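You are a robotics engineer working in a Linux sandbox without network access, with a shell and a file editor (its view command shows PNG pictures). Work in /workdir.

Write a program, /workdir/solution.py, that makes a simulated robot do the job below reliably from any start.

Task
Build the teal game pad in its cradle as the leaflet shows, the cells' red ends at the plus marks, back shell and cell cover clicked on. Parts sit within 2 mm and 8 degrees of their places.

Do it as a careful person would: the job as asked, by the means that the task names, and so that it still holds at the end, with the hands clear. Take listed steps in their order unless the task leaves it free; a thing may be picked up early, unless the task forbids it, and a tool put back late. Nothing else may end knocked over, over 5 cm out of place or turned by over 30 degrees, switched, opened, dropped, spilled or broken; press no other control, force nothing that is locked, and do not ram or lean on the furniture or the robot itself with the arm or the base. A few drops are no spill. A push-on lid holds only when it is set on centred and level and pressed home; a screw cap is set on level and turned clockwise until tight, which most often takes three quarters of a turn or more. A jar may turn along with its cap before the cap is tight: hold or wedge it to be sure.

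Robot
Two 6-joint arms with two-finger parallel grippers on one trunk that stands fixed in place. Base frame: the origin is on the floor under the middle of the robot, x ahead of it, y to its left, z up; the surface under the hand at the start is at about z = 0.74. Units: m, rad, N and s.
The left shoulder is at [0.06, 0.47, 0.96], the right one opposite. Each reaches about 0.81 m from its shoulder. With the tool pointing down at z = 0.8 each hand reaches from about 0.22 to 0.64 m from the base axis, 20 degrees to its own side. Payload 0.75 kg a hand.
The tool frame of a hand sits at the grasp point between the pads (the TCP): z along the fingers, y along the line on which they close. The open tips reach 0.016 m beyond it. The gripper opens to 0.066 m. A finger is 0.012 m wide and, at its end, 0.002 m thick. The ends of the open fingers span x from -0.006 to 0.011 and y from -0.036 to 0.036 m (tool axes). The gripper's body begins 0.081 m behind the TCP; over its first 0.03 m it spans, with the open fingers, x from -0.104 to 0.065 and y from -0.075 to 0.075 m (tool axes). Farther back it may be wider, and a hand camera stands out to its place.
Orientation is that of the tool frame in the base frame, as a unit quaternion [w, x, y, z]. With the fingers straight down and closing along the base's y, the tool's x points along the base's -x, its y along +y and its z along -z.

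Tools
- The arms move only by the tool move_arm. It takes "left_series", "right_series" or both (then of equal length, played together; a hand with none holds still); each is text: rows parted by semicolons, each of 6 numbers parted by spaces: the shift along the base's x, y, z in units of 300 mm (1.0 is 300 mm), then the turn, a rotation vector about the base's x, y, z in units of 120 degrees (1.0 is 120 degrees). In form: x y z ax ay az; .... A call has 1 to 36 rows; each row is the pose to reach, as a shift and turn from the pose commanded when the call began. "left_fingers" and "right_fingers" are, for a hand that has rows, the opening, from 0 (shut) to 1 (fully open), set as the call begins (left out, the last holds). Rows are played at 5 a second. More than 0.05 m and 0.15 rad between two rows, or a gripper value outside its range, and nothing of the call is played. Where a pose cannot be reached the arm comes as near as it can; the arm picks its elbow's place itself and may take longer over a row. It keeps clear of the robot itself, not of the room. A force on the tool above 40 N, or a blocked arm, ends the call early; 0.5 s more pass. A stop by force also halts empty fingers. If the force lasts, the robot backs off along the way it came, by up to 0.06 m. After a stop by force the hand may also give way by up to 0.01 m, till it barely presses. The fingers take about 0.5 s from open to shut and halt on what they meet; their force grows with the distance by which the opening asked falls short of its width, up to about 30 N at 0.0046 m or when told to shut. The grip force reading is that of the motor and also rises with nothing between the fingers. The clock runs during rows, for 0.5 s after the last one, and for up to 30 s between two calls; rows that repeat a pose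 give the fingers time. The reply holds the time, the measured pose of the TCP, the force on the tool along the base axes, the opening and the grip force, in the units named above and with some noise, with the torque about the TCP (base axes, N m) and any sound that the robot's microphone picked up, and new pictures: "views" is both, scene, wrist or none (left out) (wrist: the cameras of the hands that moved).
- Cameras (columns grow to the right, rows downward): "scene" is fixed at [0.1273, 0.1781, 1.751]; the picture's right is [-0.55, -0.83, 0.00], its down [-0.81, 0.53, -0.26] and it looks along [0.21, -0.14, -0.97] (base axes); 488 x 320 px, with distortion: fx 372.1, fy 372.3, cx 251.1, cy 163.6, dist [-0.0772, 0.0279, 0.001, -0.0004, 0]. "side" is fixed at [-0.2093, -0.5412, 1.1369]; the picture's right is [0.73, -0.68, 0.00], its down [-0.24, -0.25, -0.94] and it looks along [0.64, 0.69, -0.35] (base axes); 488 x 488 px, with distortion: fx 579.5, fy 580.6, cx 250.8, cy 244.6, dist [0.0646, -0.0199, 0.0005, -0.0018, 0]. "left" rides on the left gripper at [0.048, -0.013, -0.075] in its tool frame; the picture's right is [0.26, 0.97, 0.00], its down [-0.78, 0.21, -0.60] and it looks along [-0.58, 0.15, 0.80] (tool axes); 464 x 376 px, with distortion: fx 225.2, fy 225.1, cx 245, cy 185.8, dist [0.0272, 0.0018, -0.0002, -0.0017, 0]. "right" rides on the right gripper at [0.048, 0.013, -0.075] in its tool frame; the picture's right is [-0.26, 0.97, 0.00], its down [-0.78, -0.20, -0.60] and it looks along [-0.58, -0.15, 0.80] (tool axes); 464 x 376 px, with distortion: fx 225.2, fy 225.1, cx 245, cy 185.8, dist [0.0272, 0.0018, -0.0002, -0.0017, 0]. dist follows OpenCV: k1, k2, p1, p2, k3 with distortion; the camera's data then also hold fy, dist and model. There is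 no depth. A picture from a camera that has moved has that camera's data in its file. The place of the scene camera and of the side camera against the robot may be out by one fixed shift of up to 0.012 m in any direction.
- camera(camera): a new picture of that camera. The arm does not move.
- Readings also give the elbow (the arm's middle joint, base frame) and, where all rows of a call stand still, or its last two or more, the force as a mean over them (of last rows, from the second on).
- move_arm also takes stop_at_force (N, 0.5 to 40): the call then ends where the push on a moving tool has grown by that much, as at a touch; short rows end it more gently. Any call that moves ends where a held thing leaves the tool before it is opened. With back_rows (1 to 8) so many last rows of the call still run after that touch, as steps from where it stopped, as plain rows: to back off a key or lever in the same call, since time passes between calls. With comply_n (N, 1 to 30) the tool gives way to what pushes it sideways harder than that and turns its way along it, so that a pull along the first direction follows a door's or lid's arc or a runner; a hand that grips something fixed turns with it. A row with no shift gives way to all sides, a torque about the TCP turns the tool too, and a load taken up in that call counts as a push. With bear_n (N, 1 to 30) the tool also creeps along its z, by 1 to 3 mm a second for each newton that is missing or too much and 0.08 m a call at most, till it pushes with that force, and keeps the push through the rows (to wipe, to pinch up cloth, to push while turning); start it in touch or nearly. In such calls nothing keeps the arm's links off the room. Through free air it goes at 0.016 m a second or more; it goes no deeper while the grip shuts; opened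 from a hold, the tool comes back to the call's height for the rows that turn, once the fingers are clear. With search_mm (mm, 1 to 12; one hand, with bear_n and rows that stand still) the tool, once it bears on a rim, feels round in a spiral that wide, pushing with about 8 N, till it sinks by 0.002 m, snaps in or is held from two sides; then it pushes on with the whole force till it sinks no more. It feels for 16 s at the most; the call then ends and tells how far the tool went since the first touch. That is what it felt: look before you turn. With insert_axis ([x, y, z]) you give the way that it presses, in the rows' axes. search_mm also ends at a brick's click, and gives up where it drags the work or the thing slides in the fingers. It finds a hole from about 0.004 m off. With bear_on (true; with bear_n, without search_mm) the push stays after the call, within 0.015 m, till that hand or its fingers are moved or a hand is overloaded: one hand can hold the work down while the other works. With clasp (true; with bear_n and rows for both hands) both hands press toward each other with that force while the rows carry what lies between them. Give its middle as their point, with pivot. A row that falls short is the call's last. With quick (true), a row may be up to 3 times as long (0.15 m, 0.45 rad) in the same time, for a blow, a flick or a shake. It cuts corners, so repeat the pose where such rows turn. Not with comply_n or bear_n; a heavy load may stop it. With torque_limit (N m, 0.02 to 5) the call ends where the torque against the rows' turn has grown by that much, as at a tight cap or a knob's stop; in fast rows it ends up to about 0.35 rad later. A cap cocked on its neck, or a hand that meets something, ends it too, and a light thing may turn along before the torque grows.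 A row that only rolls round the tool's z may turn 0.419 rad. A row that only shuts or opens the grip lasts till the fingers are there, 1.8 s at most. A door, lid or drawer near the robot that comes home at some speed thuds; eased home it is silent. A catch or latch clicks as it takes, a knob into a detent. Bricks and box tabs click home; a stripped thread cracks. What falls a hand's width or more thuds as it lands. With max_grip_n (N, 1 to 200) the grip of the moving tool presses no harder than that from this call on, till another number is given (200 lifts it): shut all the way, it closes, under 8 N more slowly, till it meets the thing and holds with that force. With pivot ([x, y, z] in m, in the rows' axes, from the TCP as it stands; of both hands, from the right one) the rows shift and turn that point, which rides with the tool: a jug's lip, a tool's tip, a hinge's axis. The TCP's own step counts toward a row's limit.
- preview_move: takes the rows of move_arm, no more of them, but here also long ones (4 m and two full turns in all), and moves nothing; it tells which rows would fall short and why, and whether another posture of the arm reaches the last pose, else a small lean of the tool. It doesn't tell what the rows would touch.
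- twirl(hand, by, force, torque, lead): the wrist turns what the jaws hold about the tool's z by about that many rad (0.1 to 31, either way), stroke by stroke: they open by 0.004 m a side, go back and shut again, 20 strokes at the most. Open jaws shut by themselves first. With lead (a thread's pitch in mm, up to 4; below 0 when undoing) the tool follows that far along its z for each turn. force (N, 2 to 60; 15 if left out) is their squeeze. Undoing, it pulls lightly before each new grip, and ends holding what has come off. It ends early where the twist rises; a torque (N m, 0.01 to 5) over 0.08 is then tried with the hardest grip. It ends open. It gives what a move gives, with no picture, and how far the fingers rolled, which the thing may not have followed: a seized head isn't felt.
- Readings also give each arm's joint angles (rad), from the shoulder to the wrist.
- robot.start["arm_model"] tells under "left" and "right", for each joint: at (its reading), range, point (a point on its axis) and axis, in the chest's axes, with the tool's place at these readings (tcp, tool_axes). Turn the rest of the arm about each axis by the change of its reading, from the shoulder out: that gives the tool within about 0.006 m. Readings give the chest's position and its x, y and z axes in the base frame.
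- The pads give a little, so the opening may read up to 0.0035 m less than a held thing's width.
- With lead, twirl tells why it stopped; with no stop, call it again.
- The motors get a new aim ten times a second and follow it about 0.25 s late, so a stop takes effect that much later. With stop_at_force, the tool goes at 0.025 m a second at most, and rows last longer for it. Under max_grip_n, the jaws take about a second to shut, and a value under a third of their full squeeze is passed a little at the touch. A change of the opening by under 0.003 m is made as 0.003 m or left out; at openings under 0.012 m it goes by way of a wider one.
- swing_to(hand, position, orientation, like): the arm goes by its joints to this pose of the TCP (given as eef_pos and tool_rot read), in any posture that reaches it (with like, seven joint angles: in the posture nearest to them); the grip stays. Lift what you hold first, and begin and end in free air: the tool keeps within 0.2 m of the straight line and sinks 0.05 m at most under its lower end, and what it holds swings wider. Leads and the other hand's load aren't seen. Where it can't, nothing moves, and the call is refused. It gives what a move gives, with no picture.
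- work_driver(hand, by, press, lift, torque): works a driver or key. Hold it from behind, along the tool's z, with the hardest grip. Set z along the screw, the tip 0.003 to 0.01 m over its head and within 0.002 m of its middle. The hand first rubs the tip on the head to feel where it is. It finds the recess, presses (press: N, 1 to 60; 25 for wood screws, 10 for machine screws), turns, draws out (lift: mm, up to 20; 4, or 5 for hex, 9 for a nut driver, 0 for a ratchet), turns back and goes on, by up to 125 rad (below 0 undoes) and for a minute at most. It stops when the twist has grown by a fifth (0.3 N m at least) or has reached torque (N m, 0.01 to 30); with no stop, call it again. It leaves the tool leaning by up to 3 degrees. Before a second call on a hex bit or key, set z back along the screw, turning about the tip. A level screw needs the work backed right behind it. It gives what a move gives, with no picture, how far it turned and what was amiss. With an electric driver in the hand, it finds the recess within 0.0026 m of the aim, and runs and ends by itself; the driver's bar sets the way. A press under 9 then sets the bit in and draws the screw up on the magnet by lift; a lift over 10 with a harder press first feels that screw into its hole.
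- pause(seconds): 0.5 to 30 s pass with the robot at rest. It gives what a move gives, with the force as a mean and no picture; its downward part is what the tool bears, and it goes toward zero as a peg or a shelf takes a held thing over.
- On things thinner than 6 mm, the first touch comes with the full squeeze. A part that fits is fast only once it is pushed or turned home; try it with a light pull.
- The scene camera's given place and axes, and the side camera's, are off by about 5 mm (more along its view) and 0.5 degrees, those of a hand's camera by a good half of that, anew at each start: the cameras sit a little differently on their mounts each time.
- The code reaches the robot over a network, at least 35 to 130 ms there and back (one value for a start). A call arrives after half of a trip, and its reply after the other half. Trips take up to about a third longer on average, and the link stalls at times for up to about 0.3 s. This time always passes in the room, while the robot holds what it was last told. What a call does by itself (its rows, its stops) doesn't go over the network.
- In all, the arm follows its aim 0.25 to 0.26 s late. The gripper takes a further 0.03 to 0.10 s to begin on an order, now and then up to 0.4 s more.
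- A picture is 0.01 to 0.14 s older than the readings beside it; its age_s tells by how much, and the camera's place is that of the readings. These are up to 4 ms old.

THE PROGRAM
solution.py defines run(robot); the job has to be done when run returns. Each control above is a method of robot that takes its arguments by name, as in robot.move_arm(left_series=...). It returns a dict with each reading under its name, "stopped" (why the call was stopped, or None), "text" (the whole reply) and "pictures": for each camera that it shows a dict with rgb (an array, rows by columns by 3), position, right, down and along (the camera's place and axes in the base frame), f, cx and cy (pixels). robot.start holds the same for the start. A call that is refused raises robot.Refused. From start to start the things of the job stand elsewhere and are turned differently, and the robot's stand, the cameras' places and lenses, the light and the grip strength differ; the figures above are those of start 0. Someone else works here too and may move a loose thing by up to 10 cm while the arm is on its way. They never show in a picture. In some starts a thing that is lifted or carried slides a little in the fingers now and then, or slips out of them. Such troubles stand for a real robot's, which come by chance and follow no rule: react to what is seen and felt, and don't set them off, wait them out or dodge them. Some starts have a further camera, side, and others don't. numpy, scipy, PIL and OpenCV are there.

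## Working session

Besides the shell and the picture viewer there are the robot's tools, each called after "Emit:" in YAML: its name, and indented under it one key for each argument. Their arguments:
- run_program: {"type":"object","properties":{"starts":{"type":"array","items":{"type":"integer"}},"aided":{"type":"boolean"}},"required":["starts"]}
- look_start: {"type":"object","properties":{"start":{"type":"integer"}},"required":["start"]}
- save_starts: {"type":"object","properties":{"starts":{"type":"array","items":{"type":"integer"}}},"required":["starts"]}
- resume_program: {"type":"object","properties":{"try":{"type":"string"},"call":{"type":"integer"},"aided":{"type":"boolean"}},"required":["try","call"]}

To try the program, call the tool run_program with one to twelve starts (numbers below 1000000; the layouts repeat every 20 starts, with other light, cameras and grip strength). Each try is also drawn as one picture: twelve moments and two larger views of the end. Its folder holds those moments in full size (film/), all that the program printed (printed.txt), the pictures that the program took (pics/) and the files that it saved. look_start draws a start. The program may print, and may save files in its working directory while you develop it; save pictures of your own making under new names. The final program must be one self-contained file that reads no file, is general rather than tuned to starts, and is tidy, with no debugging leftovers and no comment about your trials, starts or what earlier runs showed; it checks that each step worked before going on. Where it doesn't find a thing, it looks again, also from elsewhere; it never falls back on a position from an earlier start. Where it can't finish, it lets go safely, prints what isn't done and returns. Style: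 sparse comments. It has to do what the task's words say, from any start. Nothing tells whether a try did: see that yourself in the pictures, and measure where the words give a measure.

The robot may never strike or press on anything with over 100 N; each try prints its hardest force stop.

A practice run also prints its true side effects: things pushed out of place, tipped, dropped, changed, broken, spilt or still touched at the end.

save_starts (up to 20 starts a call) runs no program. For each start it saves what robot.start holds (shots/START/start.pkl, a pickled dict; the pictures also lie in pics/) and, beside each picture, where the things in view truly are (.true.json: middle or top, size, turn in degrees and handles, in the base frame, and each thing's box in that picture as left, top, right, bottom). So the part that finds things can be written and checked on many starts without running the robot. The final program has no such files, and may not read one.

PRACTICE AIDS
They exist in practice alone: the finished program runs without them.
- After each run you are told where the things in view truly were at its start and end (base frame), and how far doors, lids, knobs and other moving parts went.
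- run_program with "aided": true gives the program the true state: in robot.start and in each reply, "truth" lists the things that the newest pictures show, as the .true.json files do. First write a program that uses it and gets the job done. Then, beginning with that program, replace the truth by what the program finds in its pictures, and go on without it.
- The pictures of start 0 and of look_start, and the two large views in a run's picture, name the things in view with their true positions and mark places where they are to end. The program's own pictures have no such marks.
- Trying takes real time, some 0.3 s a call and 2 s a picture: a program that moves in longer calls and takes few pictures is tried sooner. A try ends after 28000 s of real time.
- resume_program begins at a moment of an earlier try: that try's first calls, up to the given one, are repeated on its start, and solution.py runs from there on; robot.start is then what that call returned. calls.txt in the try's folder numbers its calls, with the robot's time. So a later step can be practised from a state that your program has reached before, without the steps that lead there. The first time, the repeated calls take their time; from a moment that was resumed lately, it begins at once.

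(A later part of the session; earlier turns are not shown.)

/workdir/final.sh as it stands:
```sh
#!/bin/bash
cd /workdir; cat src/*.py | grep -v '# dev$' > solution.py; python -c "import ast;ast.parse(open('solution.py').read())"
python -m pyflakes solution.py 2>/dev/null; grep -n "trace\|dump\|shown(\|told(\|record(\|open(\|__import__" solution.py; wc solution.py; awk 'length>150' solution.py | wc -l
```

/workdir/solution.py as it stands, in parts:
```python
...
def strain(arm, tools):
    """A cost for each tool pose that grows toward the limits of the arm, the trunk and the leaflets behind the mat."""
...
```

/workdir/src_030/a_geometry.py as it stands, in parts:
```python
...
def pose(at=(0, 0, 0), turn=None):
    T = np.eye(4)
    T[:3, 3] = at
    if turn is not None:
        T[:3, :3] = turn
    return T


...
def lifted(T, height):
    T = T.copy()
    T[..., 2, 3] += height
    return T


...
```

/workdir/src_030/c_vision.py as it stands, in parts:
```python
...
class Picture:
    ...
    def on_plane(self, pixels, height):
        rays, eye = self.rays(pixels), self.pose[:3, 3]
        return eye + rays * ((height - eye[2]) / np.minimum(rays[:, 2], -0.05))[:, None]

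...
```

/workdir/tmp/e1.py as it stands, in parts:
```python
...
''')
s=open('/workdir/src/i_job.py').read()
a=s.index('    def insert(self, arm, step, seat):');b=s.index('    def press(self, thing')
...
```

```bash
cd /workdir && cat src/a_geometry.py src/b_arm.py
```

```text
"""Builds the teal game pad in its cradle. Lengths are in mm, poses are 4x4 matrices."""
import contextlib
import itertools
from dataclasses import dataclass
from functools import cached_property

import cv2
import numpy as np
from scipy.optimize import lsq_linear
from scipy.spatial import ConvexHull, cKDTree
from scipy.spatial.transform import Rotation

X, Y, Z = np.eye(3)
TABLE = 740.0


# ---------------------------------------------------------------- geometry

def unit(v):
    v = np.asarray(v, float)
    return v / np.maximum(np.linalg.norm(v, axis=-1, keepdims=True), 1e-12)


def spin(vector):
    return cv2.Rodrigues(np.asarray(vector, float))[0]


def spin_of(matrix):
    return Rotation.from_matrix(matrix[:3, :3]).as_rotvec()


def pose(at=(0, 0, 0), turn=None):
    T = np.eye(4)
    T[:3, 3] = at
    if turn is not None:
        T[:3, :3] = turn
    return T


def turned(axis, degrees, at=(0, 0, 0)):
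    return pose(at, spin(np.asarray(axis, float) * np.radians(degrees)))


def inverse(T):
    return pose(-T[:3, :3].T @ T[:3, 3], T[:3, :3].T)


def carry(T, points):
    return np.asarray(points, float) @ T[:3, :3].T + T[:3, 3]


def carry_all(poses, points):
    return points @ np.swapaxes(poses[:, :3, :3], 1, 2) + poses[:, None, :3, 3]


def lifted(T, height):
    T = T.copy()
    T[..., 2, 3] += height
    return T


def nudged(T, step):
    """T shifted by step[:3] and turned about its own origin by step[3:], in the outer frame's axes."""
    return pose(T[:3, 3] + step[:3], spin(step[3:]) @ T[:3, :3])


def shifted(T, shift):
    return pose(T[:3, 3] + shift, T[:3, :3])


def difference(A, B):
    """The step that nudges B onto A."""
    return np.r_[A[:3, 3] - B[:3, 3], spin_of(A[:3, :3] @ B[:3, :3].T)]


def angle(a, b):
    return np.degrees(np.arccos(np.clip(unit(a) @ unit(b), -1, 1)))


def levelled(T):
    return turned(Z, heading(T), T[:3, 3])


def heading(T):
    return np.degrees(np.arctan2(T[1, 0], T[0, 0]))


def disc(diameter, x=0.0, y=0.0):
    a = np.linspace(0, 2 * np.pi, max(32, 4 * round(0.7 * diameter)), endpoint=False)
    return np.c_[np.cos(a), np.sin(a)] * diameter / 2 + (x, y)


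def rect(length, width, x=0.0, y=0.0, corner=0.0):
    signs = np.array([(1, 1), (-1, 1), (-1, -1), (1, -1)])
    centres = signs * (length / 2 - corner, width / 2 - corner) + (x, y)
    if not corner:
        return centres
    a = np.radians(np.arange(4)[:, None] * 90 + np.linspace(0, 90, 7))
    return (centres[:, None] + corner * np.stack([np.cos(a), np.sin(a)], -1)).reshape(-1, 2)


def plus(length, width, x=0.0, y=0.0):
    arm = np.array([(length, -width), (length, width), (width, width)]) / 2
    return np.vstack([arm @ spin(Z * k * np.pi / 2)[:2, :2].T for k in range(4)]) + (x, y)


@dataclass
class Prism:
    outline: np.ndarray
    low: float
    high: float
    colour: str
    holes: tuple = ()
    drawn: str = 'all'


class Shape:
    """A rigid thing as a stack of prisms: its solid, its edges and points on its skin."""
    CELL = 0.2

    def __init__(self, *prisms, spacing=1.0):
        self.prisms, self.spacing = prisms, spacing
        flat = np.vstack([p.outline for p in prisms])
        self.levels = np.unique([(p.low, p.high) for p in prisms])
        self.low = np.r_[flat.min(0), self.levels[0]]
        self.high = np.r_[flat.max(0), self.levels[-1]]
        self.middle = (self.low + self.high) / 2
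        self.radius = np.linalg.norm(self.high - self.middle)
        self._fill()
        self._trace()

    def _fill(self):
        size = np.ceil((self.high - self.low)[:2] / self.CELL).astype(int) + 5
        self.grid = np.zeros((len(self.levels) + 1, size[1], size[0]), np.uint8)
        for index, p in enumerate(self.prisms, 1):
            mask = np.zeros(self.grid.shape[1:], np.uint8)
            for ring, value in [(p.outline, 1)] + [(hole, 0) for hole in p.holes]:
                corners = ((ring - self.low[:2]) / self.CELL + 2) * 16
                cv2.fillPoly(mask, [np.round(corners).astype(np.int32)], value, shift=4)
            first, last = np.searchsorted(self.levels, (p.low, p.high)) + 1
            self.grid[first:last, mask > 0] = index

    def inside(self, points):
        """The number of the prism at each point, or 0."""
        cell = (points[..., :2] - self.low[:2]) / self.CELL + 2.5
        column = np.clip(cell[..., 0].astype(int), 0, self.grid.shape[2] - 1)
        row = np.clip(cell[..., 1].astype(int), 0, self.grid.shape[1] - 1)
        return self.grid[np.searchsorted(self.levels, points[..., 2]), row, column]

    def _along(self, a, b):
        n = max(1, round(np.linalg.norm(b - a) / self.spacing))
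        return a + (b - a) * ((np.arange(n) + 0.5) / n)[:, None]

    def _trace(self):
        rows = []

        def add(a, b, first, second, smooth):
            points = self._along(a, b)
            rows.append(np.c_[points, np.tile(np.r_[unit(b - a), first, second, smooth], (len(points), 1))])

        for p in self.prisms:
            for ring in [p.outline] + [hole[::-1] for hole in p.holes] if p.drawn != 'none' else []:
                after = np.roll(ring, -1, 0)
                outward = np.cross(unit(np.c_[after - ring, np.zeros(len(ring))]), Z)
                for a, b, out, before in zip(ring, after, outward, np.roll(outward, 1, 0)):
                    add(np.r_[a, p.high], np.r_[b, p.high], Z, out, False)
                    if p.drawn == 'all':
                        add(np.r_[a, p.low], np.r_[b, p.low], -Z, out, False)
                    if p.drawn == 'all' and p.high - p.low > 1.7:
                        add(np.r_[a, p.low], np.r_[a, p.high], before, out, before @ out > 0.9)
        rows = np.vstack(rows)
        points, first, second, smooth = rows[:, :3], rows[:, 6:9], rows[:, 9:12], rows[:, 12] > 0
        sides = np.stack([a * first + b * second for a in (1, -1) for b in (1, -1)])
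        around = self.inside(points + 0.4 * sides)
        filled = (around > 0).sum(0)
        colours = np.array([''] + [p.colour for p in self.prisms])[around]
        painted = (filled == 2) & np.any([(colours[k] != colours[3]) & (around[k] > 0) for k in range(3)], 0)
        self.kept = np.where(smooth, around[0] == 0, (filled % 2 == 1) | painted)
        free = unit(np.where(smooth[:, None], sides[0], (sides * (around == 0)[..., None]).sum(0)))
        self.all_points = points
        self.points, self.tangents, self.first, self.second, self.smooth, self.free = (
            a[self.kept] for a in (points, rows[:, 3:6], first, second, smooth, free))

    @cached_property
    def skin(self):
        """Points about a millimetre apart on the surface, in mixed order, their normals and the numbers of their prisms."""
        counts = np.ceil((self.high - self.low) / 0.9).astype(int)
        lines = [np.linspace(a + 0.15, b - 0.15, n + 1) for a, b, n in zip(self.low, self.high, counts)]
        lattice = np.stack(np.meshgrid(*lines, indexing='ij'), -1)
        number = self.inside(lattice)
        empty = np.pad(number == 0, 1, constant_values=True)
        sides = [(sign * np.eye(3)[k], np.roll(empty, -sign, k)[1:-1, 1:-1, 1:-1]) for k in range(3) for sign in (1, -1)]
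        outer = (number > 0) & np.any([free for _, free in sides], 0)
        order = np.random.default_rng(0).permutation(outer.sum())
        return lattice[outer][order], unit(sum(np.outer(free[outer], way) for way, free in sides))[order], number[outer][order]

    @cached_property
    def corners(self):
        return np.array([(*xy, z) for p in self.prisms for xy in p.outline for z in (p.low, p.high)])

    @cached_property
    def centroid(self):
        xy = (np.indices(self.grid.shape[:0:-1]).T - 2) * self.CELL + self.low[:2]
        slabs = [(layer > 0, a, b) for layer, a, b in zip(self.grid[1:], self.levels, self.levels[1:])]
        return np.average([(*xy[solid].mean(0), (a + b) / 2) for solid, a, b in slabs], 0,
                          [solid.sum() * (b - a) for solid, a, b in slabs])

    def hides(self, points, eye):
        """Which points the solid hides from the eye, all in the shape's frame."""
        way = unit(eye - points)
        way = np.where(abs(way) < 1e-9, 1e-9, way)
        spans = (np.stack([self.low, self.high])[:, None] - points) / way
        near, far = np.maximum(spans.min(0).max(1), 0), spans.max(0).min(1)
        hidden = np.zeros(len(points), bool)
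        k = np.flatnonzero(far > near)
        if len(k):
            steps = int(np.clip((far - near)[k].max() / 0.6, 2, 70))
            t = near[k, None] + (far - near)[k, None] * np.linspace(0, 1, steps) ** 1.3
            hidden[k] = self.inside(points[k, None] + way[k, None] * t[..., None]).any(1)
        return hidden

    def facing(self, eye):
        """Indices of the edge points that can be seen from the eye."""
        way = eye - self.points
        contour = ((way * self.first).sum(1) > 0) != ((way * self.second).sum(1) > 0)
        k = np.flatnonzero((contour | ~self.smooth) & (abs((unit(way) * self.tangents).sum(1)) < 0.95))
        return k[~self.hides(self.points[k] + 0.45 * self.free[k], eye)]


# ---------------------------------------------------------------- arms

UPPER_ARM, ELBOW_BEND, FOREARM, HAND = np.hypot(300, 60), np.arctan2(60, 300), 300.0, 199.8
LOWEST = np.array([-3.0, -1.5, 0.42, -2.9, 0.2, -3.05])
HIGHEST = np.array([3.0, 1.21, 2.9, 2.9, 2.15, 3.05])
STIFFNESS = np.array([165, 280, 450, 50, 160, 15]) * 1000.0
FULL_GAP = 66.0
SAFE_HEIGHT = 803.0
DRIFT_STEP = np.repeat([3, 0.015], 3)
DOWN = np.diag([-1.0, 1.0, -1.0])


class Setback(Exception):
    """Something went otherwise than planned; the step is tried anew."""


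def about(axis, angles):
    return Rotation.from_rotvec(np.multiply.outer(np.ravel(angles), axis)).as_matrix().reshape(np.shape(angles) + (3, 3))


def aimed(at, yaw=0.0, lean=0.0):
    """A tool pose with the fingers down, leaning away from the camera's side, turned about the vertical."""
    return pose(at, spin(Z * np.radians(yaw)) @ spin(-Y * np.radians(lean)) @ DOWN)


class Arm:
    """One arm: its kinematics with their calibration, and moves that allow for sag and friction."""

    def __init__(self, robot, side):
        self.robot, self.side = robot, side
        self.sign = -1 if side == 'left' else 1
        self.shoulder = np.array([60.0, -470.0 * self.sign, 960.0])
        along = unit([-0.577, -0.1528 * self.sign, 0.8024])
        right = unit(np.cross(along, Z))
        self.nominal_mount = pose((48.2, 12.7 * self.sign, -74.7), np.c_[right, np.cross(along, right), along])
        self.mount = self.nominal_mount.copy()
        self.errors = np.zeros(6)
        self.encoder_bias = np.zeros(6)
        self.drift_doubt = 1.0
        self.home = aimed((270, -330 * self.sign, 960))
        self.mat = np.array([500.0, 0.0])
        self.opening = FULL_GAP
        self.load = self.hold = None
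        self.snaps = 0
        self.note(robot.start)
        self.lose_aim()

    def forward(self, q):
        q = np.moveaxis(np.asarray(q, float), -1, 0)
        base = about(Z, self.sign * q[0])
        forearm = base @ about(Y, q[1] + q[2])
        R = forearm @ about(Z, self.sign * q[3]) @ about(Y, q[4]) @ about(Z, self.sign * q[5])
        T = np.zeros(R.shape[:-2] + (4, 4))
        T[..., :3, :3], T[..., 3, 3] = R, 1
        T[..., :3, 3] = self.shoulder + base @ about(Y, q[1]) @ (60, 0, 300) + FOREARM * forearm[..., 2] + HAND * R[..., 2]
        return T

    def backward(self, T):
        wrist = T[..., :3, 3] - HAND * T[..., :3, 2] - self.shoulder
        yaw = np.arctan2(wrist[..., 1], wrist[..., 0])
        cosine = ((wrist ** 2).sum(-1) - UPPER_ARM ** 2 - FOREARM ** 2) / (2 * UPPER_ARM * FOREARM)
        elbow = np.arccos(np.clip(cosine, -1, 1))
        upper = (np.arctan2(np.hypot(wrist[..., 0], wrist[..., 1]), wrist[..., 2])
                 - np.arctan2(FOREARM * np.sin(elbow), UPPER_ARM + FOREARM * np.cos(elbow)))
        M = np.swapaxes(about(Z, yaw) @ about(Y, upper + elbow), -1, -2) @ T[..., :3, :3]
        return np.stack([self.sign * yaw, upper - ELBOW_BEND, elbow + ELBOW_BEND,
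                         self.sign * np.arctan2(M[..., 1, 2], M[..., 0, 2]), np.arccos(np.clip(M[..., 2, 2], -1, 1)),
                         self.sign * np.arctan2(M[..., 2, 1], -M[..., 2, 0])], -1)

    def tool_at(self, q):
        return self.forward(q + self.errors)

    def joints_for(self, T):
        return self.backward(T) - self.errors

    @property
    def tool(self):
        return self.tool_at(self.q)

    @staticmethod
    def play(q):
        """How far the joints sag behind their aim, and the half width of their friction bands."""
        forearm = np.sin(q[1] + q[2])
        lever = 0.6 * np.sin(q[1] + ELBOW_BEND) + 0.3 * forearm
        return (np.array([0, 7.2 + 26.7 * lever, 10.4 * forearm - 3.7, 0, 1, 0]) / 1000,
                np.array([2.5, 10 + 14.5 * lever, 5.8, 2.5, 2.9, 2.5]) / 1000)

    def note(self, reply):
        self.reply = reply
        self.snaps += 'snap' in str(reply.get('heard'))
        self.gap = 1000 * reply[self.side + '_finger_gap']
        self.force = np.array(reply[self.side + '_force'])
        encoders = np.delete(reply[self.side + '_joint angles'], 2)
        shot = (reply.get('pictures') or {}).get(self.side)
        self.picture = Picture(shot) if shot else None
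        if shot:
            self.q = self.backward(self.picture.read @ inverse(self.nominal_mount))
            self.encoder_bias += 0.3 * (self.q - encoders - self.encoder_bias)
            self.picture.q, self.picture.gap, self.picture.arm = self.q, self.gap, self
            self.picture.pose = self.tool @ self.mount
            mask_fingers(self.picture, self.mount, self.gap)
        else:
            self.q = encoders + self.encoder_bias
        return self.picture

    def swing(self, q):
        """Goes by the joints; this also makes the commanded pose known."""
        T = self.forward(q)
        turn = Rotation.from_matrix(T[:3, :3]).as_quat(scalar_first=True)
        self.note(self.robot.swing_to(hand=self.side, position=list(T[:3, 3] / 1000), orientation=list(turn),
                                      like=list(np.insert(q, 2, 0))))
        self.aim, self.astray, self.drift_doubt = np.array(q), False, 1.0

    def lose_aim(self):
        self.aim, self.astray = self.q - self.play(self.q)[0], True

    def bounded(self, q):
        """Keeps the shoulder off its stop; the tool tilts a little so that its tips stay in place."""
        if q[1] > HIGHEST[1]:
            tip, q, others = carry(self.forward(q), TIP), np.r_[q[0], HIGHEST[1], q[2:]], [0, 2, 4]
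            for _ in range(3):
                q[others] += np.clip(np.linalg.solve(self.jacobian(q, TIP)[:3, others], tip - carry(self.forward(q), TIP)), -0.1, 0.1)
        return q

    def leads(self, path):
        """The aims that bring the joints along the path."""
        sag, band = self.play(self.q)
        lead, before, aims = np.clip(self.aim + sag - self.q, -band, band), self.q, []
        for q in path:
            sag, band = self.play(q)
            lead = np.clip(lead + 10 * (q - before), -band, band)
            aims.append(q - sag + lead)
            before = q
        return aims

    def play_rows(self, aims, opening=None, look=False, **options):
        """Plays joint aims as rows, with more rows between those that lie too far apart."""
        rows, before = [], self.aim
        for aim in map(self.bounded, aims):
            for n in itertools.count(1):
                steps = before + np.outer(np.arange(n + 1) / n, aim - before)
                poses = self.forward(steps)
                if all((np.linalg.norm(difference(B, A).reshape(2, 3), axis=1) < (48, 0.147)).all()
                       for A, B in zip(poses, poses[1:])):
                    break
            rows += zip(steps[1:], poses[1:])
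            before = aim
        if opening is not None:
            self.opening = float(np.clip(opening, 0, FULL_GAP))
            options[self.side + '_fingers'] = self.opening / FULL_GAP
        while rows:
            batch, rows = rows[:36], rows[36:]
            start = self.forward(self.aim)
            scale = np.repeat([300, np.radians(120)], 3)
            options[self.side + '_series'] = ';'.join(
                ' '.join(f'{x:.7f}' for x in difference(T, start) / scale) for _, T in batch)
            self.note(self.robot.move_arm(views='wrist' if look and not rows else 'none', **options))
            self.aim = batch[-1][0]
            if self.reply['stopped'] or any('out of reach' in key for key in self.reply):
                trace('stopped', self.reply['stopped'], [v for k, v in self.reply.items() if 'of reach' in k])  # dev
                self.lose_aim()
                raise Setback(f"the {self.side} arm stopped: {self.reply['stopped'] or 'out of reach'}")

    def follow(self, path, rest=1, free=True, **options):
        """Moves along a path of joint angles; in free air it learns from where the arm ends up."""
        path = [self.bounded(q) for q in path]
        aims, before = self.leads(path), self.tool
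        self.play_rows(aims + aims[-1:] * rest, **options)
        record(self, path, free)  # dev
        self.drift_doubt += 0.03 + (0.03 * np.linalg.norm(difference(self.tool, before) * np.repeat([1, 200], 3))) ** 2
        if free:
            gain = min(self.drift_doubt / (self.drift_doubt + 0.25), 0.8)
            change = np.clip(gain * difference(self.forward(self.q), self.forward(path[-1])), -DRIFT_STEP, DRIFT_STEP)
            self.drift_doubt = 0.25 * gain
            self.aim = self.aim + np.linalg.solve(self.jacobian(self.aim), change)

    def stay(self, rows=1, **options):
        self.play_rows([self.aim] * rows, **options)

    def relax(self):
        """Takes the push off without moving: the aim goes into the joints' friction bands.

        The shoulder's aim goes to the lower edge, lest the tool rise and take the shell along."""
        sag, band = self.play(self.q)
        lead = np.clip(self.aim + sag - self.q, -0.3 * band, 0.3 * band)
        lead[1] = band[1]
        self.play_rows([self.q - sag + lead] * 2)

    def jacobian(self, q, point=(0, 0, 0)):
        here = self.forward(q) @ pose(point)
        return np.array([difference(T @ pose(point), here) for T in self.forward(q + 1e-5 * np.eye(6))]).T * 1e5

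    def push(self, newtons, **options):
        """Presses straight down with the fingertips, harder and harder, till something snaps."""
        rest, snaps, start = self.aim, self.snaps, self.tool @ pose(TIP)
        by_force = self.jacobian(self.q, TIP)[:3].T / STIFFNESS[:, None]
        outward, correction = unit((start[:3, 3] - self.shoulder) * (1, 1, 0)), 0.0
        for force in np.arange(7, newtons + 1, 4):
            aim = rest + by_force @ (correction * outward - force * Z)
            self.play_rows([*np.linspace(self.aim, aim, 5)[1:], aim, aim])
            trace('   push', force, correction, difference(self.tool @ pose(TIP), start)[:3] @ np.c_[outward, np.cross(Z, outward), Z], self.force @ np.c_[outward, np.cross(Z, outward), Z])  # dev
            correction += 0.3 * np.sign(self.force @ outward) * max(abs(self.force @ outward) - 4, 0)
            if self.snaps > snaps:
                break
        self.play_rows(np.linspace(self.aim, rest, 4)[1:], **options)

    def line(self, T, step=12.0, start=None):
        """Joints along a straight way to T."""
        start = self.tool if start is None else start
        way = difference(T, start)
        n = int(max(np.linalg.norm(way[:3]) / step, np.linalg.norm(way[3:]) / 0.1)) + 1
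        return list(self.joints_for(np.array([nudged(start, way * (k + 1) / n) for k in range(n)])))

    def creep(self, tools):
        """Joints along a short way on which the wrist spares shoulder and elbow from turning back, which upsets the height."""
        path, weights = [self.q], np.array([1, 1, 0.5, 10, 10, 10])
        for T in tools:
            q = path[-1]
            way = difference(T @ pose(TIP), self.tool_at(q) @ pose(TIP))
            bounds = (-1, 0, min(0.6 - q[2], -1e-6), -1, -1, -1), (1, 1, 0, 1, 1, 1)
            path.append(q + lsq_linear(weights[:, None] * self.jacobian(q + self.errors, TIP), weights * way, bounds, 'bvls').x)
        return path[1:]

    def arc(self, q, start):
        """Joints along the way to q in joint space."""
        way = difference(self.tool_at(q), self.tool_at(start))
        n = int(max(np.linalg.norm(way[:3]) / 36, abs(q - start).max() / 0.125, np.linalg.norm(way[3:]) / 0.125)) + 1
        return [start + (q - start) * (k + 1) / n for k in range(n)]

    def go(self, T, step=6.0, **options):
        self.follow(self.line(T, step), **options)

    def headroom(self, T):
        """How far the hand and its load would be above the safe height."""
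        points = [BODY, on_fingers(finger_section(TIP[2]), FULL_GAP).reshape(-1, 3)]
        if self.load:
            points.append(carry(self.hold, self.load.kind.shape.corners))
        return carry(T, np.vstack(points))[:, 2].min() - SAFE_HEIGHT

    def travel(self, T, **options):
        """Up, across and down to T."""
        if self.astray:
            self.astray = False
            with contextlib.suppress(Setback):
                self.travel(self.home)
            self.astray = True
            self.swing(self.joints_for(self.home))
        up, over = (lifted(U, max(0, -self.headroom(U))) for U in (self.tool, T))
        path = self.line(up, 15)
        for q in self.arc(self.joints_for(over), path[-1]):
            U = self.tool_at(q)
            q[1] += min(0, self.headroom(U)) / np.linalg.norm(U[:2, 3] - self.shoulder[:2])
            path.append(q)
        self.follow(path + self.line(T, 12, over), **options)

    def holds(self, width):
        return width - 4.5 < self.gap < width + 1.5
```

```bash
cd /workdir && sed -n 1,110p src/c_vision.py; awk 'length>150' solution.py
```

```text
# ---------------------------------------------------------------- pictures

class Picture:
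    """One picture of a hand camera, with the camera's pose in the base frame."""

    def __init__(self, shot):
        self.rgb = np.ascontiguousarray(shot['rgb'])
        self.size = np.array(self.rgb.shape[1::-1])
        self.focal = np.array([shot['f'], shot.get('fy', shot['f'])], float)
        self.centre = np.array([shot['cx'], shot['cy']], float)
        self.dist = np.array(shot.get('dist', np.zeros(5)), float)
        u, _, vt = np.linalg.svd(np.array([shot['right'], shot['down'], shot['along']]).T)
        self.read = pose(np.array(shot['position']) * 1000, u @ vt)
        self.pose = self.read.copy()
        self.tones = 12 * np.sqrt(self.smooth + 12)
        self.masked = np.zeros(self.rgb.shape[:2], np.uint8)
        self.gain = np.ones(3, np.float32)

    @property
    def smooth(self):
        return cv2.GaussianBlur(self.rgb.astype(np.float32), (0, 0), 0.7)

    def colours(self, pixels):
        """Hue in degrees, chroma and value at the pixels."""
        rgb = ((sample(self.tones, pixels) / 12) ** 2 - 12) * self.gain
        colours = cv2.cvtColor(rgb.reshape(1, -1, 3), cv2.COLOR_RGB2HSV).reshape(rgb.shape)
        colours[..., 1] *= colours[..., 2]
        return colours

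    @cached_property
    def edge_maps(self):
        """For eight directions, how clear an edge across that direction lies near each pixel."""
        gx, gy = (cv2.Sobel(self.tones, cv2.CV_32F, *order) / 8 for order in ((1, 0), (0, 1)))
        slopes = [np.linalg.norm(gx * np.cos(a) + gy * np.sin(a), axis=2) for a in np.arange(8) * np.pi / 8]
        pure = [np.maximum(slopes[k] - slopes[k - 4], 0).astype(np.float32) for k in range(8)]
        return np.array([cv2.dilate(255 * m / (m + 4), np.ones((3, 3))) for m in pure], np.uint8)

    def project(self, points):
        """Pixels of points given in the camera's frame."""
        k1, k2, p1, p2 = self.dist[:4]
        x, y = (np.clip(points[..., k] / np.maximum(points[..., 2], 1), -3, 3) for k in (0, 1))
        r = x * x + y * y
        gain = 1 + r * (k1 + r * k2)
        return np.stack([x * gain + 2 * p1 * x * y + p2 * (r + 2 * x * x),
                         y * gain + 2 * p2 * x * y + p1 * (r + 2 * y * y)], -1) * self.focal + self.centre

    def pixels(self, points):
        return self.project(carry(inverse(self.pose), points))

    def rays(self, pixels):
        K = np.array([[self.focal[0], 0, self.centre[0]], [0, self.focal[1], self.centre[1]], [0, 0, 1]])
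        flat = cv2.undistortPoints(np.asarray(pixels, float).reshape(-1, 1, 2), K, self.dist).reshape(-1, 2)
        return unit(np.c_[flat, np.ones(len(flat))]) @ self.pose[:3, :3].T

    def on_plane(self, pixels, height):
        rays, eye = self.rays(pixels), self.pose[:3, 3]
        return eye + rays * ((height - eye[2]) / np.minimum(rays[:, 2], -0.05))[:, None]

    def framed(self, pixels, margin=3):
        return ((pixels >= margin) & (pixels < self.size - margin - 1)).all(-1)

    def clear(self, pixels, margin=3):
        """Which pixels lie in the picture and beside the fingers."""
        at = np.clip(pixels + 0.5, 0, self.size - 1).astype(int)
        return self.framed(pixels, margin) & (self.masked[at[..., 1], at[..., 0]] == 0)


def sample(image, pixels):
    flat = pixels.reshape(-1, pixels.shape[-2], 2).astype(np.float32)
    values = cv2.remap(image, flat, None, cv2.INTER_LINEAR, borderMode=cv2.BORDER_REPLICATE)
    return values.reshape(pixels.shape[:-1] + image.shape[2:])


def visible_edges(picture, shape, T, others=()):
    """Indices of the shape's edge points that the picture shows; poses are in the camera's frame."""
    k = shape.facing(inverse(T)[:3, 3])
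    k = k[picture.clear(picture.project(carry(T, shape.points[k])))]
    for other, U in others:
        back = inverse(U)
        k = k[~other.hides(carry(back @ T, shape.points[k] + 0.45 * shape.free[k]), back[:3, 3])]
    return k


def distinct_edges(picture, shape, T, k):
    """Drops the creases that run so close to another edge that the picture cannot part them."""
    _, uv, normals = edge_frames(picture, T, shape.points[k], shape.tangents[k])
    way = inverse(T)[:3, 3] - shape.points[k]
    crease = ((way * shape.first[k]).sum(1) > 0) == ((way * shape.second[k]).sum(1) > 0)
    a, b = cKDTree(uv).query_pairs(4.5, output_type='ndarray').T
    a, b = np.r_[a, b], np.r_[b, a]
    apart = abs(((uv[a] - uv[b]) * normals[a]).sum(1))
    crowded = (apart > 0.5) & (apart < 3.5) & (abs((normals[a] * normals[b]).sum(1)) > 0.9) & crease[a]
    crowded &= abs(((shape.points[k[a]] - shape.points[k[b]]) * unit(shape.first + shape.second)[k[a]]).sum(1)) > 0.4
    return np.delete(k, a[crowded])


def edge_frames(picture, T, points, tangents):
    """Camera-frame points, their pixels and the edges' normals in the picture."""
    P = carry(T, points)
    uv = picture.project(P)
    along = unit(picture.project(P + 0.1 * tangents @ T[:3, :3].T) - uv)
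    return P, uv, along[:, ::-1] * (1, -1)


def nearest_edges(picture, uv, normals, spread):
    """For each pixel the offset along its normal to the likeliest edge, and that edge's strength."""
    reach = np.ceil(2.2 * spread + 1.5)
    t = np.arange(-reach, reach + 0.25, 0.5)
        costs = np.array([strain(arm, lifted(tools, -20)) + strain(arm, lifted(tools, 40)) + 30 * tools[:, 2, 2] + (arm is not self.busy) for arm in self.arms])
```

```bash
cd /workdir && python - <<'E'
import re
p='src/c_vision.py'; s=open(p).read()
old='''    def on_plane(self, pixels, height):
        rays, eye = self.rays(pixels), self.pose[:3, 3]
        return eye + rays * ((height - eye[2]) / np.minimum(rays[:, 2], -0.05))[:, None]

'''
assert old in s; open(p,'w').write(s.replace(old,''))
p='src/a_geometry.py'; s=open(p).read()
s=s.replace("        self.all_points = points\n","")
s=s.replace("        self.kept = np.where(","        kept = np.where(").replace("a[self.kept] for a","a[kept] for a")
open(p,'w').write(s)
p='src/i_job.py'; s=open(p).read()
old="        costs = np.array([strain(arm, lifted(tools, -20)) + strain(arm, lifted(tools, 40)) + 30 * tools[:, 2, 2] + (arm is not self.busy) for arm in self.arms])\n"
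assert old in s
s=s.replace(old,"        costs = np.array([strain(arm, lifted(tools, -20)) + strain(arm, lifted(tools, 40)) + 30 * tools[:, 2, 2]\n                          + (arm is not self.busy) for arm in self.arms])\n")
open(p,'w').write(s)
E
grep -n "\.kept" src/*.py; ./final.sh; grep -n "\.rays(" solution.py | head -3; cat src/i_job.py | grep -v '# dev$' | sed -n 1,340p
```

```text
130:        self._trace()
154:    def _trace(self):
  2180  13835 110650 solution.py
0


# ---------------------------------------------------------------- the job

SHELL_FLOOR = TABLE + 14.6
EMPTY = 0.8
OVERVIEW = ((270, 330, -15), (420, 330, -10), (540, 330, 5), (520, 130, 10), (420, 90, -10), (270, 90, -15))
SHELL_VIEWS = ((50, 10, 0, 210), (165, 10, 15, 180), (100, 0, -20, 160), (-20, -15, -15, 160), (-85, 0, 20, 170), (-160, 20, 0, 160))
CHECK_VIEWS = ((180, 27), (0, 38), (90, 36), (-90, 36))
SURVEY = ((150, 270), (0, 270), (-150, 270), (-150, 130), (-150, 0), (150, 130), (150, 0),
          (170, -140), (170, -280), (110, -390), (0, -270), (-20, -400), (-150, -400), (-150, -270), (-150, -140), (0, -140))


def slanted(azimuth, slant):
    return spin(Z * np.radians(azimuth)) @ spin(-Y * np.radians(slant)) @ -Z


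def landmark(find):
    kind, T = find.thing.kind, settled(find.thing)
    return T, looseness(kind, T, 30, 0.5, 0.2, 10), [seen for seen in find.sightings if seen.support > 0.45]


def repose(views):
    for view in views:
        view.pose = view.arm.tool_at(view.q) @ view.arm.mount


class Insertion:
    """Steers a load into its seat by eye; where it lands on a rim, it is wiggled under a light push.

    Shifts are given outward from the arm's shoulder and across that."""

    def __init__(self, job, arm, step, seat):
        self.job, self.arm, self.step, self.seat, self.thing = job, arm, step, seat, arm.load
        outward = unit((carry(job.front.pose, seat[:3, 3]) - arm.shoulder) * (1, 1, 0))
        self.axes, self.at = np.c_[outward, np.cross(Z, outward), Z], None
        self.bias = (-0.9 if step.kind is BACK else -0.3, 0)

    def tool(self, height, shift=None, turn=(0, 0, 0)):
        shift = self.bias if shift is None else shift
        return nudged(self.job.front.pose @ self.seat, np.r_[self.axes @ (*shift, height), turn]) @ inverse(self.arm.hold)

    def hover(self, height):
        return self.tool(self.step.stroke + height)

    def look(self, radius=0.0):
        """How far the load is off its seat."""
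        if not self.job.watch_load(self.arm) and radius:
            raise Setback(f'the {self.thing.kind.name} slid in the fingers')
        self.job.watch_base(self.arm, self.step.base, radius)
        error = difference(self.thing.pose, self.job.front.pose @ self.seat)
        self.at = error[:3] @ self.axes
        return self.at

    def wiggle(self, height, count):
        kind, slack, phase = self.thing.kind, self.step.slack, np.arange(1, 33) / 32
        swell = np.sin(np.pi * phase) ** 0.6
        sways = np.c_[(-1) ** count * (1 + 0.5 * count) * np.sin(2 * np.pi * phase), (4 + count) * swell * np.sin(10 * np.pi * phase)]
        twist = 0.07 * count if kind is CROSS else min(0.05, 0.7 / kind.shape.radius) * (kind.turns != ROUND)
        turns = np.outer(twist * swell * np.sin(7 * np.pi * phase), Z)
        tools = [self.tool(max(height - drop, slack - 2), *sway) for drop, *sway in zip(1.8 + 1.7 * phase, sways, turns)]
        tools += [self.tool(max(height - drop, slack - 3), (0, 0)) for drop in (3.8, 4.4)]
        self.arm.follow(list(self.arm.joints_for(np.array(tools))), free=False, look=True)
        return self.look()

    def lower(self, height):
        self.arm.go(self.tool(height), 1, rest=2, free=False, look=True)
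        return self.look()

    def drive(self, height, newtons):
        self.arm.go(self.tool(max(height - 4, -1)), 1, free=False)
        self.arm.push(newtons, look=True)
        return self.look()

    def sink(self):
        """Tells whether the load went in."""
        step = self.step
        height, stalls, entered = step.stroke + 1.5, 0, step.stroke - 0.9 if step.fit == 'tight' else 0.45 * step.stroke
        for _ in range(8):
            aim = height - 4 if height > step.slack + 4.5 else step.slack - 1
            before, (*aside, height) = height, self.wiggle(height, stalls) if stalls else self.lower(aim)
            stalls = 0 if height < (before - 1.2 if stalls else aim + 1.4) else stalls + 1
            enough = entered if stalls or step.fit == 'tight' else step.slack + 1.2
            if height < enough or stalls > (0 if step.fit == 'snap' else 2) or np.hypot(*aside) > 3.8:
                break
        for newtons in (19, 27, 31) if step.fit == 'tight' and height < step.stroke - 0.3 and np.hypot(*aside) < 1.8 else ():
            *aside, height = self.drive(height, newtons)
            if not 1.2 < height < entered:
                break
        for _ in range(3 * (step.kind is BACK)):
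            if np.hypot(*aside) > 1.3 or height > step.stroke + 1:
                *aside, height = self.lower(max(height - 3, 0.5))
        return np.hypot(*aside) < 3 and height < (step.stroke + 3 if step.fit == 'snap' else max(entered, 0.6 * step.stroke))

    def run(self):
        arm, hides_base = self.arm, self.thing.kind is BACK
        if hides_base:
            arm.travel(shifted(self.hover(27), -50 * X), look=True)
            self.look(5)
        arm.travel(self.hover(22), look=True)
        self.look(0 if hides_base else 5)
        for attempt in range(5):
            if attempt:
                arm.relax()
                arm.go(lifted(arm.tool, 8), 2, free=False)
                arm.go(self.hover(14), 3, look=True)
                self.look(3)
            for height in (9, 5, 1.5):
                arm.go(self.hover(height), 4 if height > 5 else 1.5, look=True)
                self.look()
            if self.sink():
                return
        raise Setback(f'the {self.thing.kind.name} does not go in')


class Hooking(Insertion):
    """A shoulder key dips its low corner into the notch, is drawn against the wall, then along it, then down.

    Shifts are given toward the key's low side and away from the shell."""

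    def __init__(self, job, arm, step, seat):
        super().__init__(job, arm, step, seat)
        self.axes = job.front.pose[:3, :3] * (arm.sign, 1, 1)

    def hover(self, height):
        inward = 0.25 * min(height, 12) + 0.3
        return self.tool(self.step.stroke + height, (inward - 3.2, 1.5 - inward), np.radians(-1.2 * self.arm.sign) * Z)

    def slide(self, *target, sway=0.0):
        phase = np.linspace(0, 1, 25 if sway else 3 + int(np.linalg.norm(target - self.at)))[1:]
        tools = []
        for (*shift, height), wave in zip(self.at + np.outer(phase, target - self.at), sway * np.sin(6 * np.pi * phase)):
            turn = np.radians((1.2 + 0.5 * wave) * Z + np.clip(6.5 - height, 0, 3) * self.axes[:, 1])
            tools.append(self.tool(height, np.add(shift, wave), -self.arm.sign * turn))
        self.arm.follow(self.arm.creep(tools), rest=2, free=False, look=True)
        return self.look()

    def sink(self):
        any(self.slide(-3.2, 1.5, height)[2] < 10.2 for height in (9.1, 7.9, 6.7))
        if self.at[2] > 11.8 or self.slide(-2.2, -2.3, 8.3)[1] < -1.9:
            return False
        if self.at[2] > 8.4 and not any(self.slide(-2.5, -1.3, height)[2] < 8.4 for height in (6.9, 5.5, 4.1)):
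            return False
        if not any(self.slide(along, -1.4, 6.3)[0] > -1.2 for along in (1.5, 3)):
            return False
        sway = 0
        for _ in range(5):
            along, out, height = self.at
            if height < 3.1 or sway > 3 or max(abs(along), abs(out)) > 2.2:
                break
            sway += 1.5 * (self.slide(along + 0.4, out - 0.5, max(height - 5, 1 - sway / 2), sway=sway)[2] > height - 1.5)
        return self.at[2] < 4.8 and abs(self.at[1]) < 2.2


class Job:
    def __init__(self, robot):
        self.robot = robot
        self.arms = [Arm(robot, side) for side in ('left', 'right')]
        self.busy = self.front = self.surveyed = self.mat = self.bare = self.grasp = self.width = None
        self.things, self.last_seen, self.flaws = [], {}, []

    # ------------------------------------------------------------ looking

    def use(self, arm):
        if self.busy not in (None, arm):
            self.busy.travel(self.busy.home)
        self.busy = arm

    def view_from(self, arm, T):
        self.use(arm)
        arm.travel(T, look=True, opening=FULL_GAP)
        return arm.picture

    def view_of(self, target, distance=160, ray=slanted(0, 12)):
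        options = [(*viewpoint(arm, target, distance, ray), arm) for arm in self.arms]
        _, T, arm = min(options, key=lambda option: option[0] + 0.7 * (option[2] is not self.busy))
        return self.view_from(arm, T)

    def survey(self):
        """Calibrates the arms and cameras on the front shell and on the parts that it finds."""
        for arm in self.arms:
            arm.swing(arm.joints_for(arm.home))
        views = []
        for arm in self.arms[::-1]:
            own = [self.view_from(arm, aimed((x, -arm.sign * y, 925), 0, lean)) for x, y, lean in OVERVIEW]
            arm.mount = measure_mount(own, arm.nominal_mount)
            for view in own:
                mask_fingers(view, arm.mount, view.gap)
            views += own
        repose(views)
        self.set_mat(views)
        shell = self.find_shell(views)
        for x, y in SURVEY:
            views.append(self.view_of(np.r_[self.mat + (x, y), TABLE], 190))
        balance(views, self.mat)
        self.things = [self.front, Thing(CRADLE, self.front.pose, local=np.eye(4))]
        marks = find_parts(views, self.mat, self.things, [[SQUARE, CELL, CROSS, MOTOR, KEYS['pink'], KEYS['purple']]])
        self.surveyed = levelled(calibrate(self.arms, [shell] + [landmark(find) for find in marks if find.score > 0.45])[0])
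        self.move_shell(self.surveyed)
        repose(views)
        self.set_mat(views)
        groups = [[BACK], [BOARD, SQUARE, COVER], [NARROW, CELL, CROSS], [SHOULDER, MOTOR, MENU, *KEYS.values()]]
        for find in find_parts(views, self.mat, self.things, groups):
            find.thing.sure = find.score > 0.46
            self.things.append(find.thing)

    def set_mat(self, views):
        balance(views, self.arms[0].mat)
        self.mat, self.bare = find_mat(views)
        for arm in self.arms:
            arm.mat = self.mat

    def find_shell(self, views):
        """Looks at the front shell from all round with both hands and returns it as a landmark."""
        area = np.linalg.norm(BENCH - self.mat, axis=2) < 65
        spots = likely_spots(views, FRONT, [lifted(np.eye(4), SHELL_FLOOR - TABLE)], TABLE, area, 1)
        if not spots:
            raise Setback('the front shell is not on the mat')
        T = expected = turned(Z, -90, spots[0][0][:3, 3])
        prior, seen = doubt(30, 0.5, 0.1, 5), []
        for arm in self.arms:
            outward = np.degrees(np.arctan2(*(T[:3, 3] - arm.shoulder)[1::-1]))
            for roll, lean, side, distance in SHELL_VIEWS * 2:
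                count = sum(s.picture.arm is arm for s in seen)
                if count == len(SHELL_VIEWS):
                    break
                ray = spin(Z * np.radians(outward)) @ spin(X * np.radians(side)) @ slanted(0, lean + 15)
                view = self.view_from(arm, viewpoint(arm, T[:3, 3], distance, ray, outward + roll)[1])
                views.append(view)
                guesses = [lifted(T, rise) @ turned(Z, yaw) for yaw in ((-9, -6, -3, 0, 3, 6, 9) if count < 3 else (0,))
                           for rise in ((-10, 0, 10) if count < 1 else (0,))]
                start = max((sweep(view, FRONT.shape, U, 40 if count < 2 else 12) for U in guesses), key=lambda item: item[0])[1]
                sighting = fit(view, FRONT.shape, start, doubt(30, 30, 10, 10), (6, 4, 3, 2, 1.5, 1, 0.8, 0.8))
                if sighting.support > 0.45 and sighting.count > 150:
                    seen.append(sighting)
                    T, = calibrate(self.arms, [(expected, prior, seen)])
            if count < 3:
                raise Setback('the front shell cannot be made out')
        repose(views)
        self.front = Thing(FRONT, T, local=np.eye(4))
        return expected, prior, seen

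    def move_shell(self, T):
        for thing in self.things:
            if thing.local is not None:
                thing.pose = T @ thing.local

    def in_shell(self, point):
        return (abs(carry(inverse(self.front.pose), point)[:2]) < (95, 45)).all()

    def sight(self, picture, thing, prior, radius=0.0, mean=None):
        others = screens(self.things, thing)
        start = sweep(picture, thing.kind.shape, thing.pose, radius, others)[1] if radius else thing.pose
        seen = fit(picture, thing.kind.shape, start, prior, (3, 2, 1.5, 1, 0.8, 0.8), others, thing.pose if mean is None else mean)
        return seen

    def watch_base(self, arm, kind, radius=0.0):
        """Finds the shell anew; the cradle and the surveyed place keep the fit from settling on wrong edges."""
        base = next(thing for thing in self.things if thing.kind is kind and thing.local is not None)
        picture, others, usual = arm.picture, screens(self.things, base), self.surveyed @ base.local
        whole, prior = CRADLED if kind is FRONT else kind.shape, doubt(3, 2, 0.3, 1) if radius else doubt(0.7, 0.5, 0.2, 0.3)

        def fitted(shape, start, *spreads):
            return fit(picture, shape, start, prior, spreads, others, levelled(start))

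        def apart(seen, T):
            return np.linalg.norm(difference(seen.pose, T)[:3])

        def worth(seen):
            return seen.support - 0.025 * max(apart(seen, usual) - 1, 0)

        seen = fitted(kind.shape, base.pose, 3, 2, 1.5, 1, 0.8, 0.8)
        if radius or worth(seen) < 0.66:
            starts = base.pose, usual, sweep(picture, whole, usual, radius + 4, others)[1]
            rough = max((fitted(whole, start, 3, 2, 1.5, 1) for start in starts), key=worth)
            fine = fitted(kind.shape, rough.pose, 1.5, 1, 0.8, 0.8)
            if apart(seen, fine.pose) > 2.5 or worth(fine) > worth(seen):
                seen = fine
        if worth(seen) > 0.33 and seen.count > 40:
            self.move_shell(seen.pose @ inverse(base.local))
        elif radius:
            self.move_shell(self.surveyed)

    def watch_load(self, arm, loose=0.5):
        """Finds how the load sits between the fingers; tells whether that is still about as it was taken."""
        thing, axes, expected = arm.load, both(arm.tool[:3, :3]), arm.tool @ arm.hold
        if arm.gap < EMPTY:
            raise Setback(f'the {thing.kind.name} left the fingers')

        def sight(turn, slack, twist, radius):
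            thing.pose = arm.tool @ turned(Y, turn, TIP) @ pose(-TIP) @ arm.hold
            prior = axes @ np.diag(np.r_[slack, 0.5, slack, np.radians([0.6, twist, 0.6])] ** -2.0) @ axes.T
            ray = np.r_[unit(thing.middle - arm.picture.pose[:3, 3]), 0, 0, 0]
            prior += looseness(thing.kind, thing.pose, 99, 99, 99, 99) + 40 * np.outer(ray, ray)
            return self.sight(arm.picture, thing, prior, radius)

        def slide(hold, grasp):
            return np.linalg.norm(difference(inverse(hold) @ pose(TIP), grasp @ pose(TIP)).reshape(2, 3), axis=1)

        def worth(seen):
            return seen.evidence - slide(inverse(arm.tool) @ seen.pose, inverse(arm.hold)) @ (0.4, 9)

        seen = sight(0, loose, 1, 0)
        if seen.support < 0.45:
            wide = max(sight(0, 3, 1.5, 4), sight(0, 4, 1.5, 13), *(sight(turn, 4, 5, 13) for turn in (-12, 12, -25, 25)), key=worth)
            if worth(wide) > 1.15 * seen.evidence + 6 and wide.support > seen.support + 0.04:
                seen = wide
        thing.pose = seen.pose if seen.support > thing.kind.clarity else expected
        arm.hold = inverse(arm.tool) @ thing.pose
        return seen.support > 0.24 and arm.holds(self.width) and (slide(arm.hold, self.grasp) < (3.5, 0.15)).all()

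    def read_turn(self, thing):
        """The cross key shows its turn only by the square post on its back."""
        moment = 0
        for azimuth in (0, 120, 240):
            view = self.view_of(thing.middle, 125, slanted(azimuth, 13))
            seen = self.sight(view, thing, looseness(CROSS, thing.pose, 8, 0.5, 0.5, 1), 10)
            if seen.support > CROSS.clarity:
                thing.pose = seen.pose
                moment += squareness(view, seen.pose @ pose(16 * Z))
        thing.pose = thing.pose @ turned(Z, np.degrees(np.angle(moment)) / 4)
        if thing.pose[2, 3] < TABLE + 2.5:
            thing.pose = settled(thing)

    def forget(self, thing):
        self.things.remove(thing)
        self.last_seen[thing.kind] = thing.middle

    def seek(self, kind, tries):
        """Looks for a part close to where it was last, then round about, then over the whole bench."""
        last, turn = self.last_seen.pop(kind, None), CHANCE.uniform(0, 360)
        near = np.r_[self.mat if last is None else last[:2], TABLE]
        rounds = [(60, [(near, 150, slanted(turn + azimuth, 22)) for azimuth in (0, 120, 240)]),
                  (170, [(near + spin(Z * np.radians(turn + 60 * k)) @ X * 85, 170, slanted(turn, 12)) for k in range(6)]),
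                  (999, [(np.r_[self.mat + at + CHANCE.uniform(-30, 30, 2), TABLE], 180, slanted(turn, 12)) for at in SURVEY])]
        rivals, views = (MENU, KEYS['white']) if kind in (MENU, KEYS['white']) else (kind,), []
        for radius, looks in rounds[2 * (last is None):]:
            for target, *look in looks:
                views.append(self.view_of(np.maximum(target, (TRUNK + 30, -999, 0)), *look))
                if self.in_shell(target):
```

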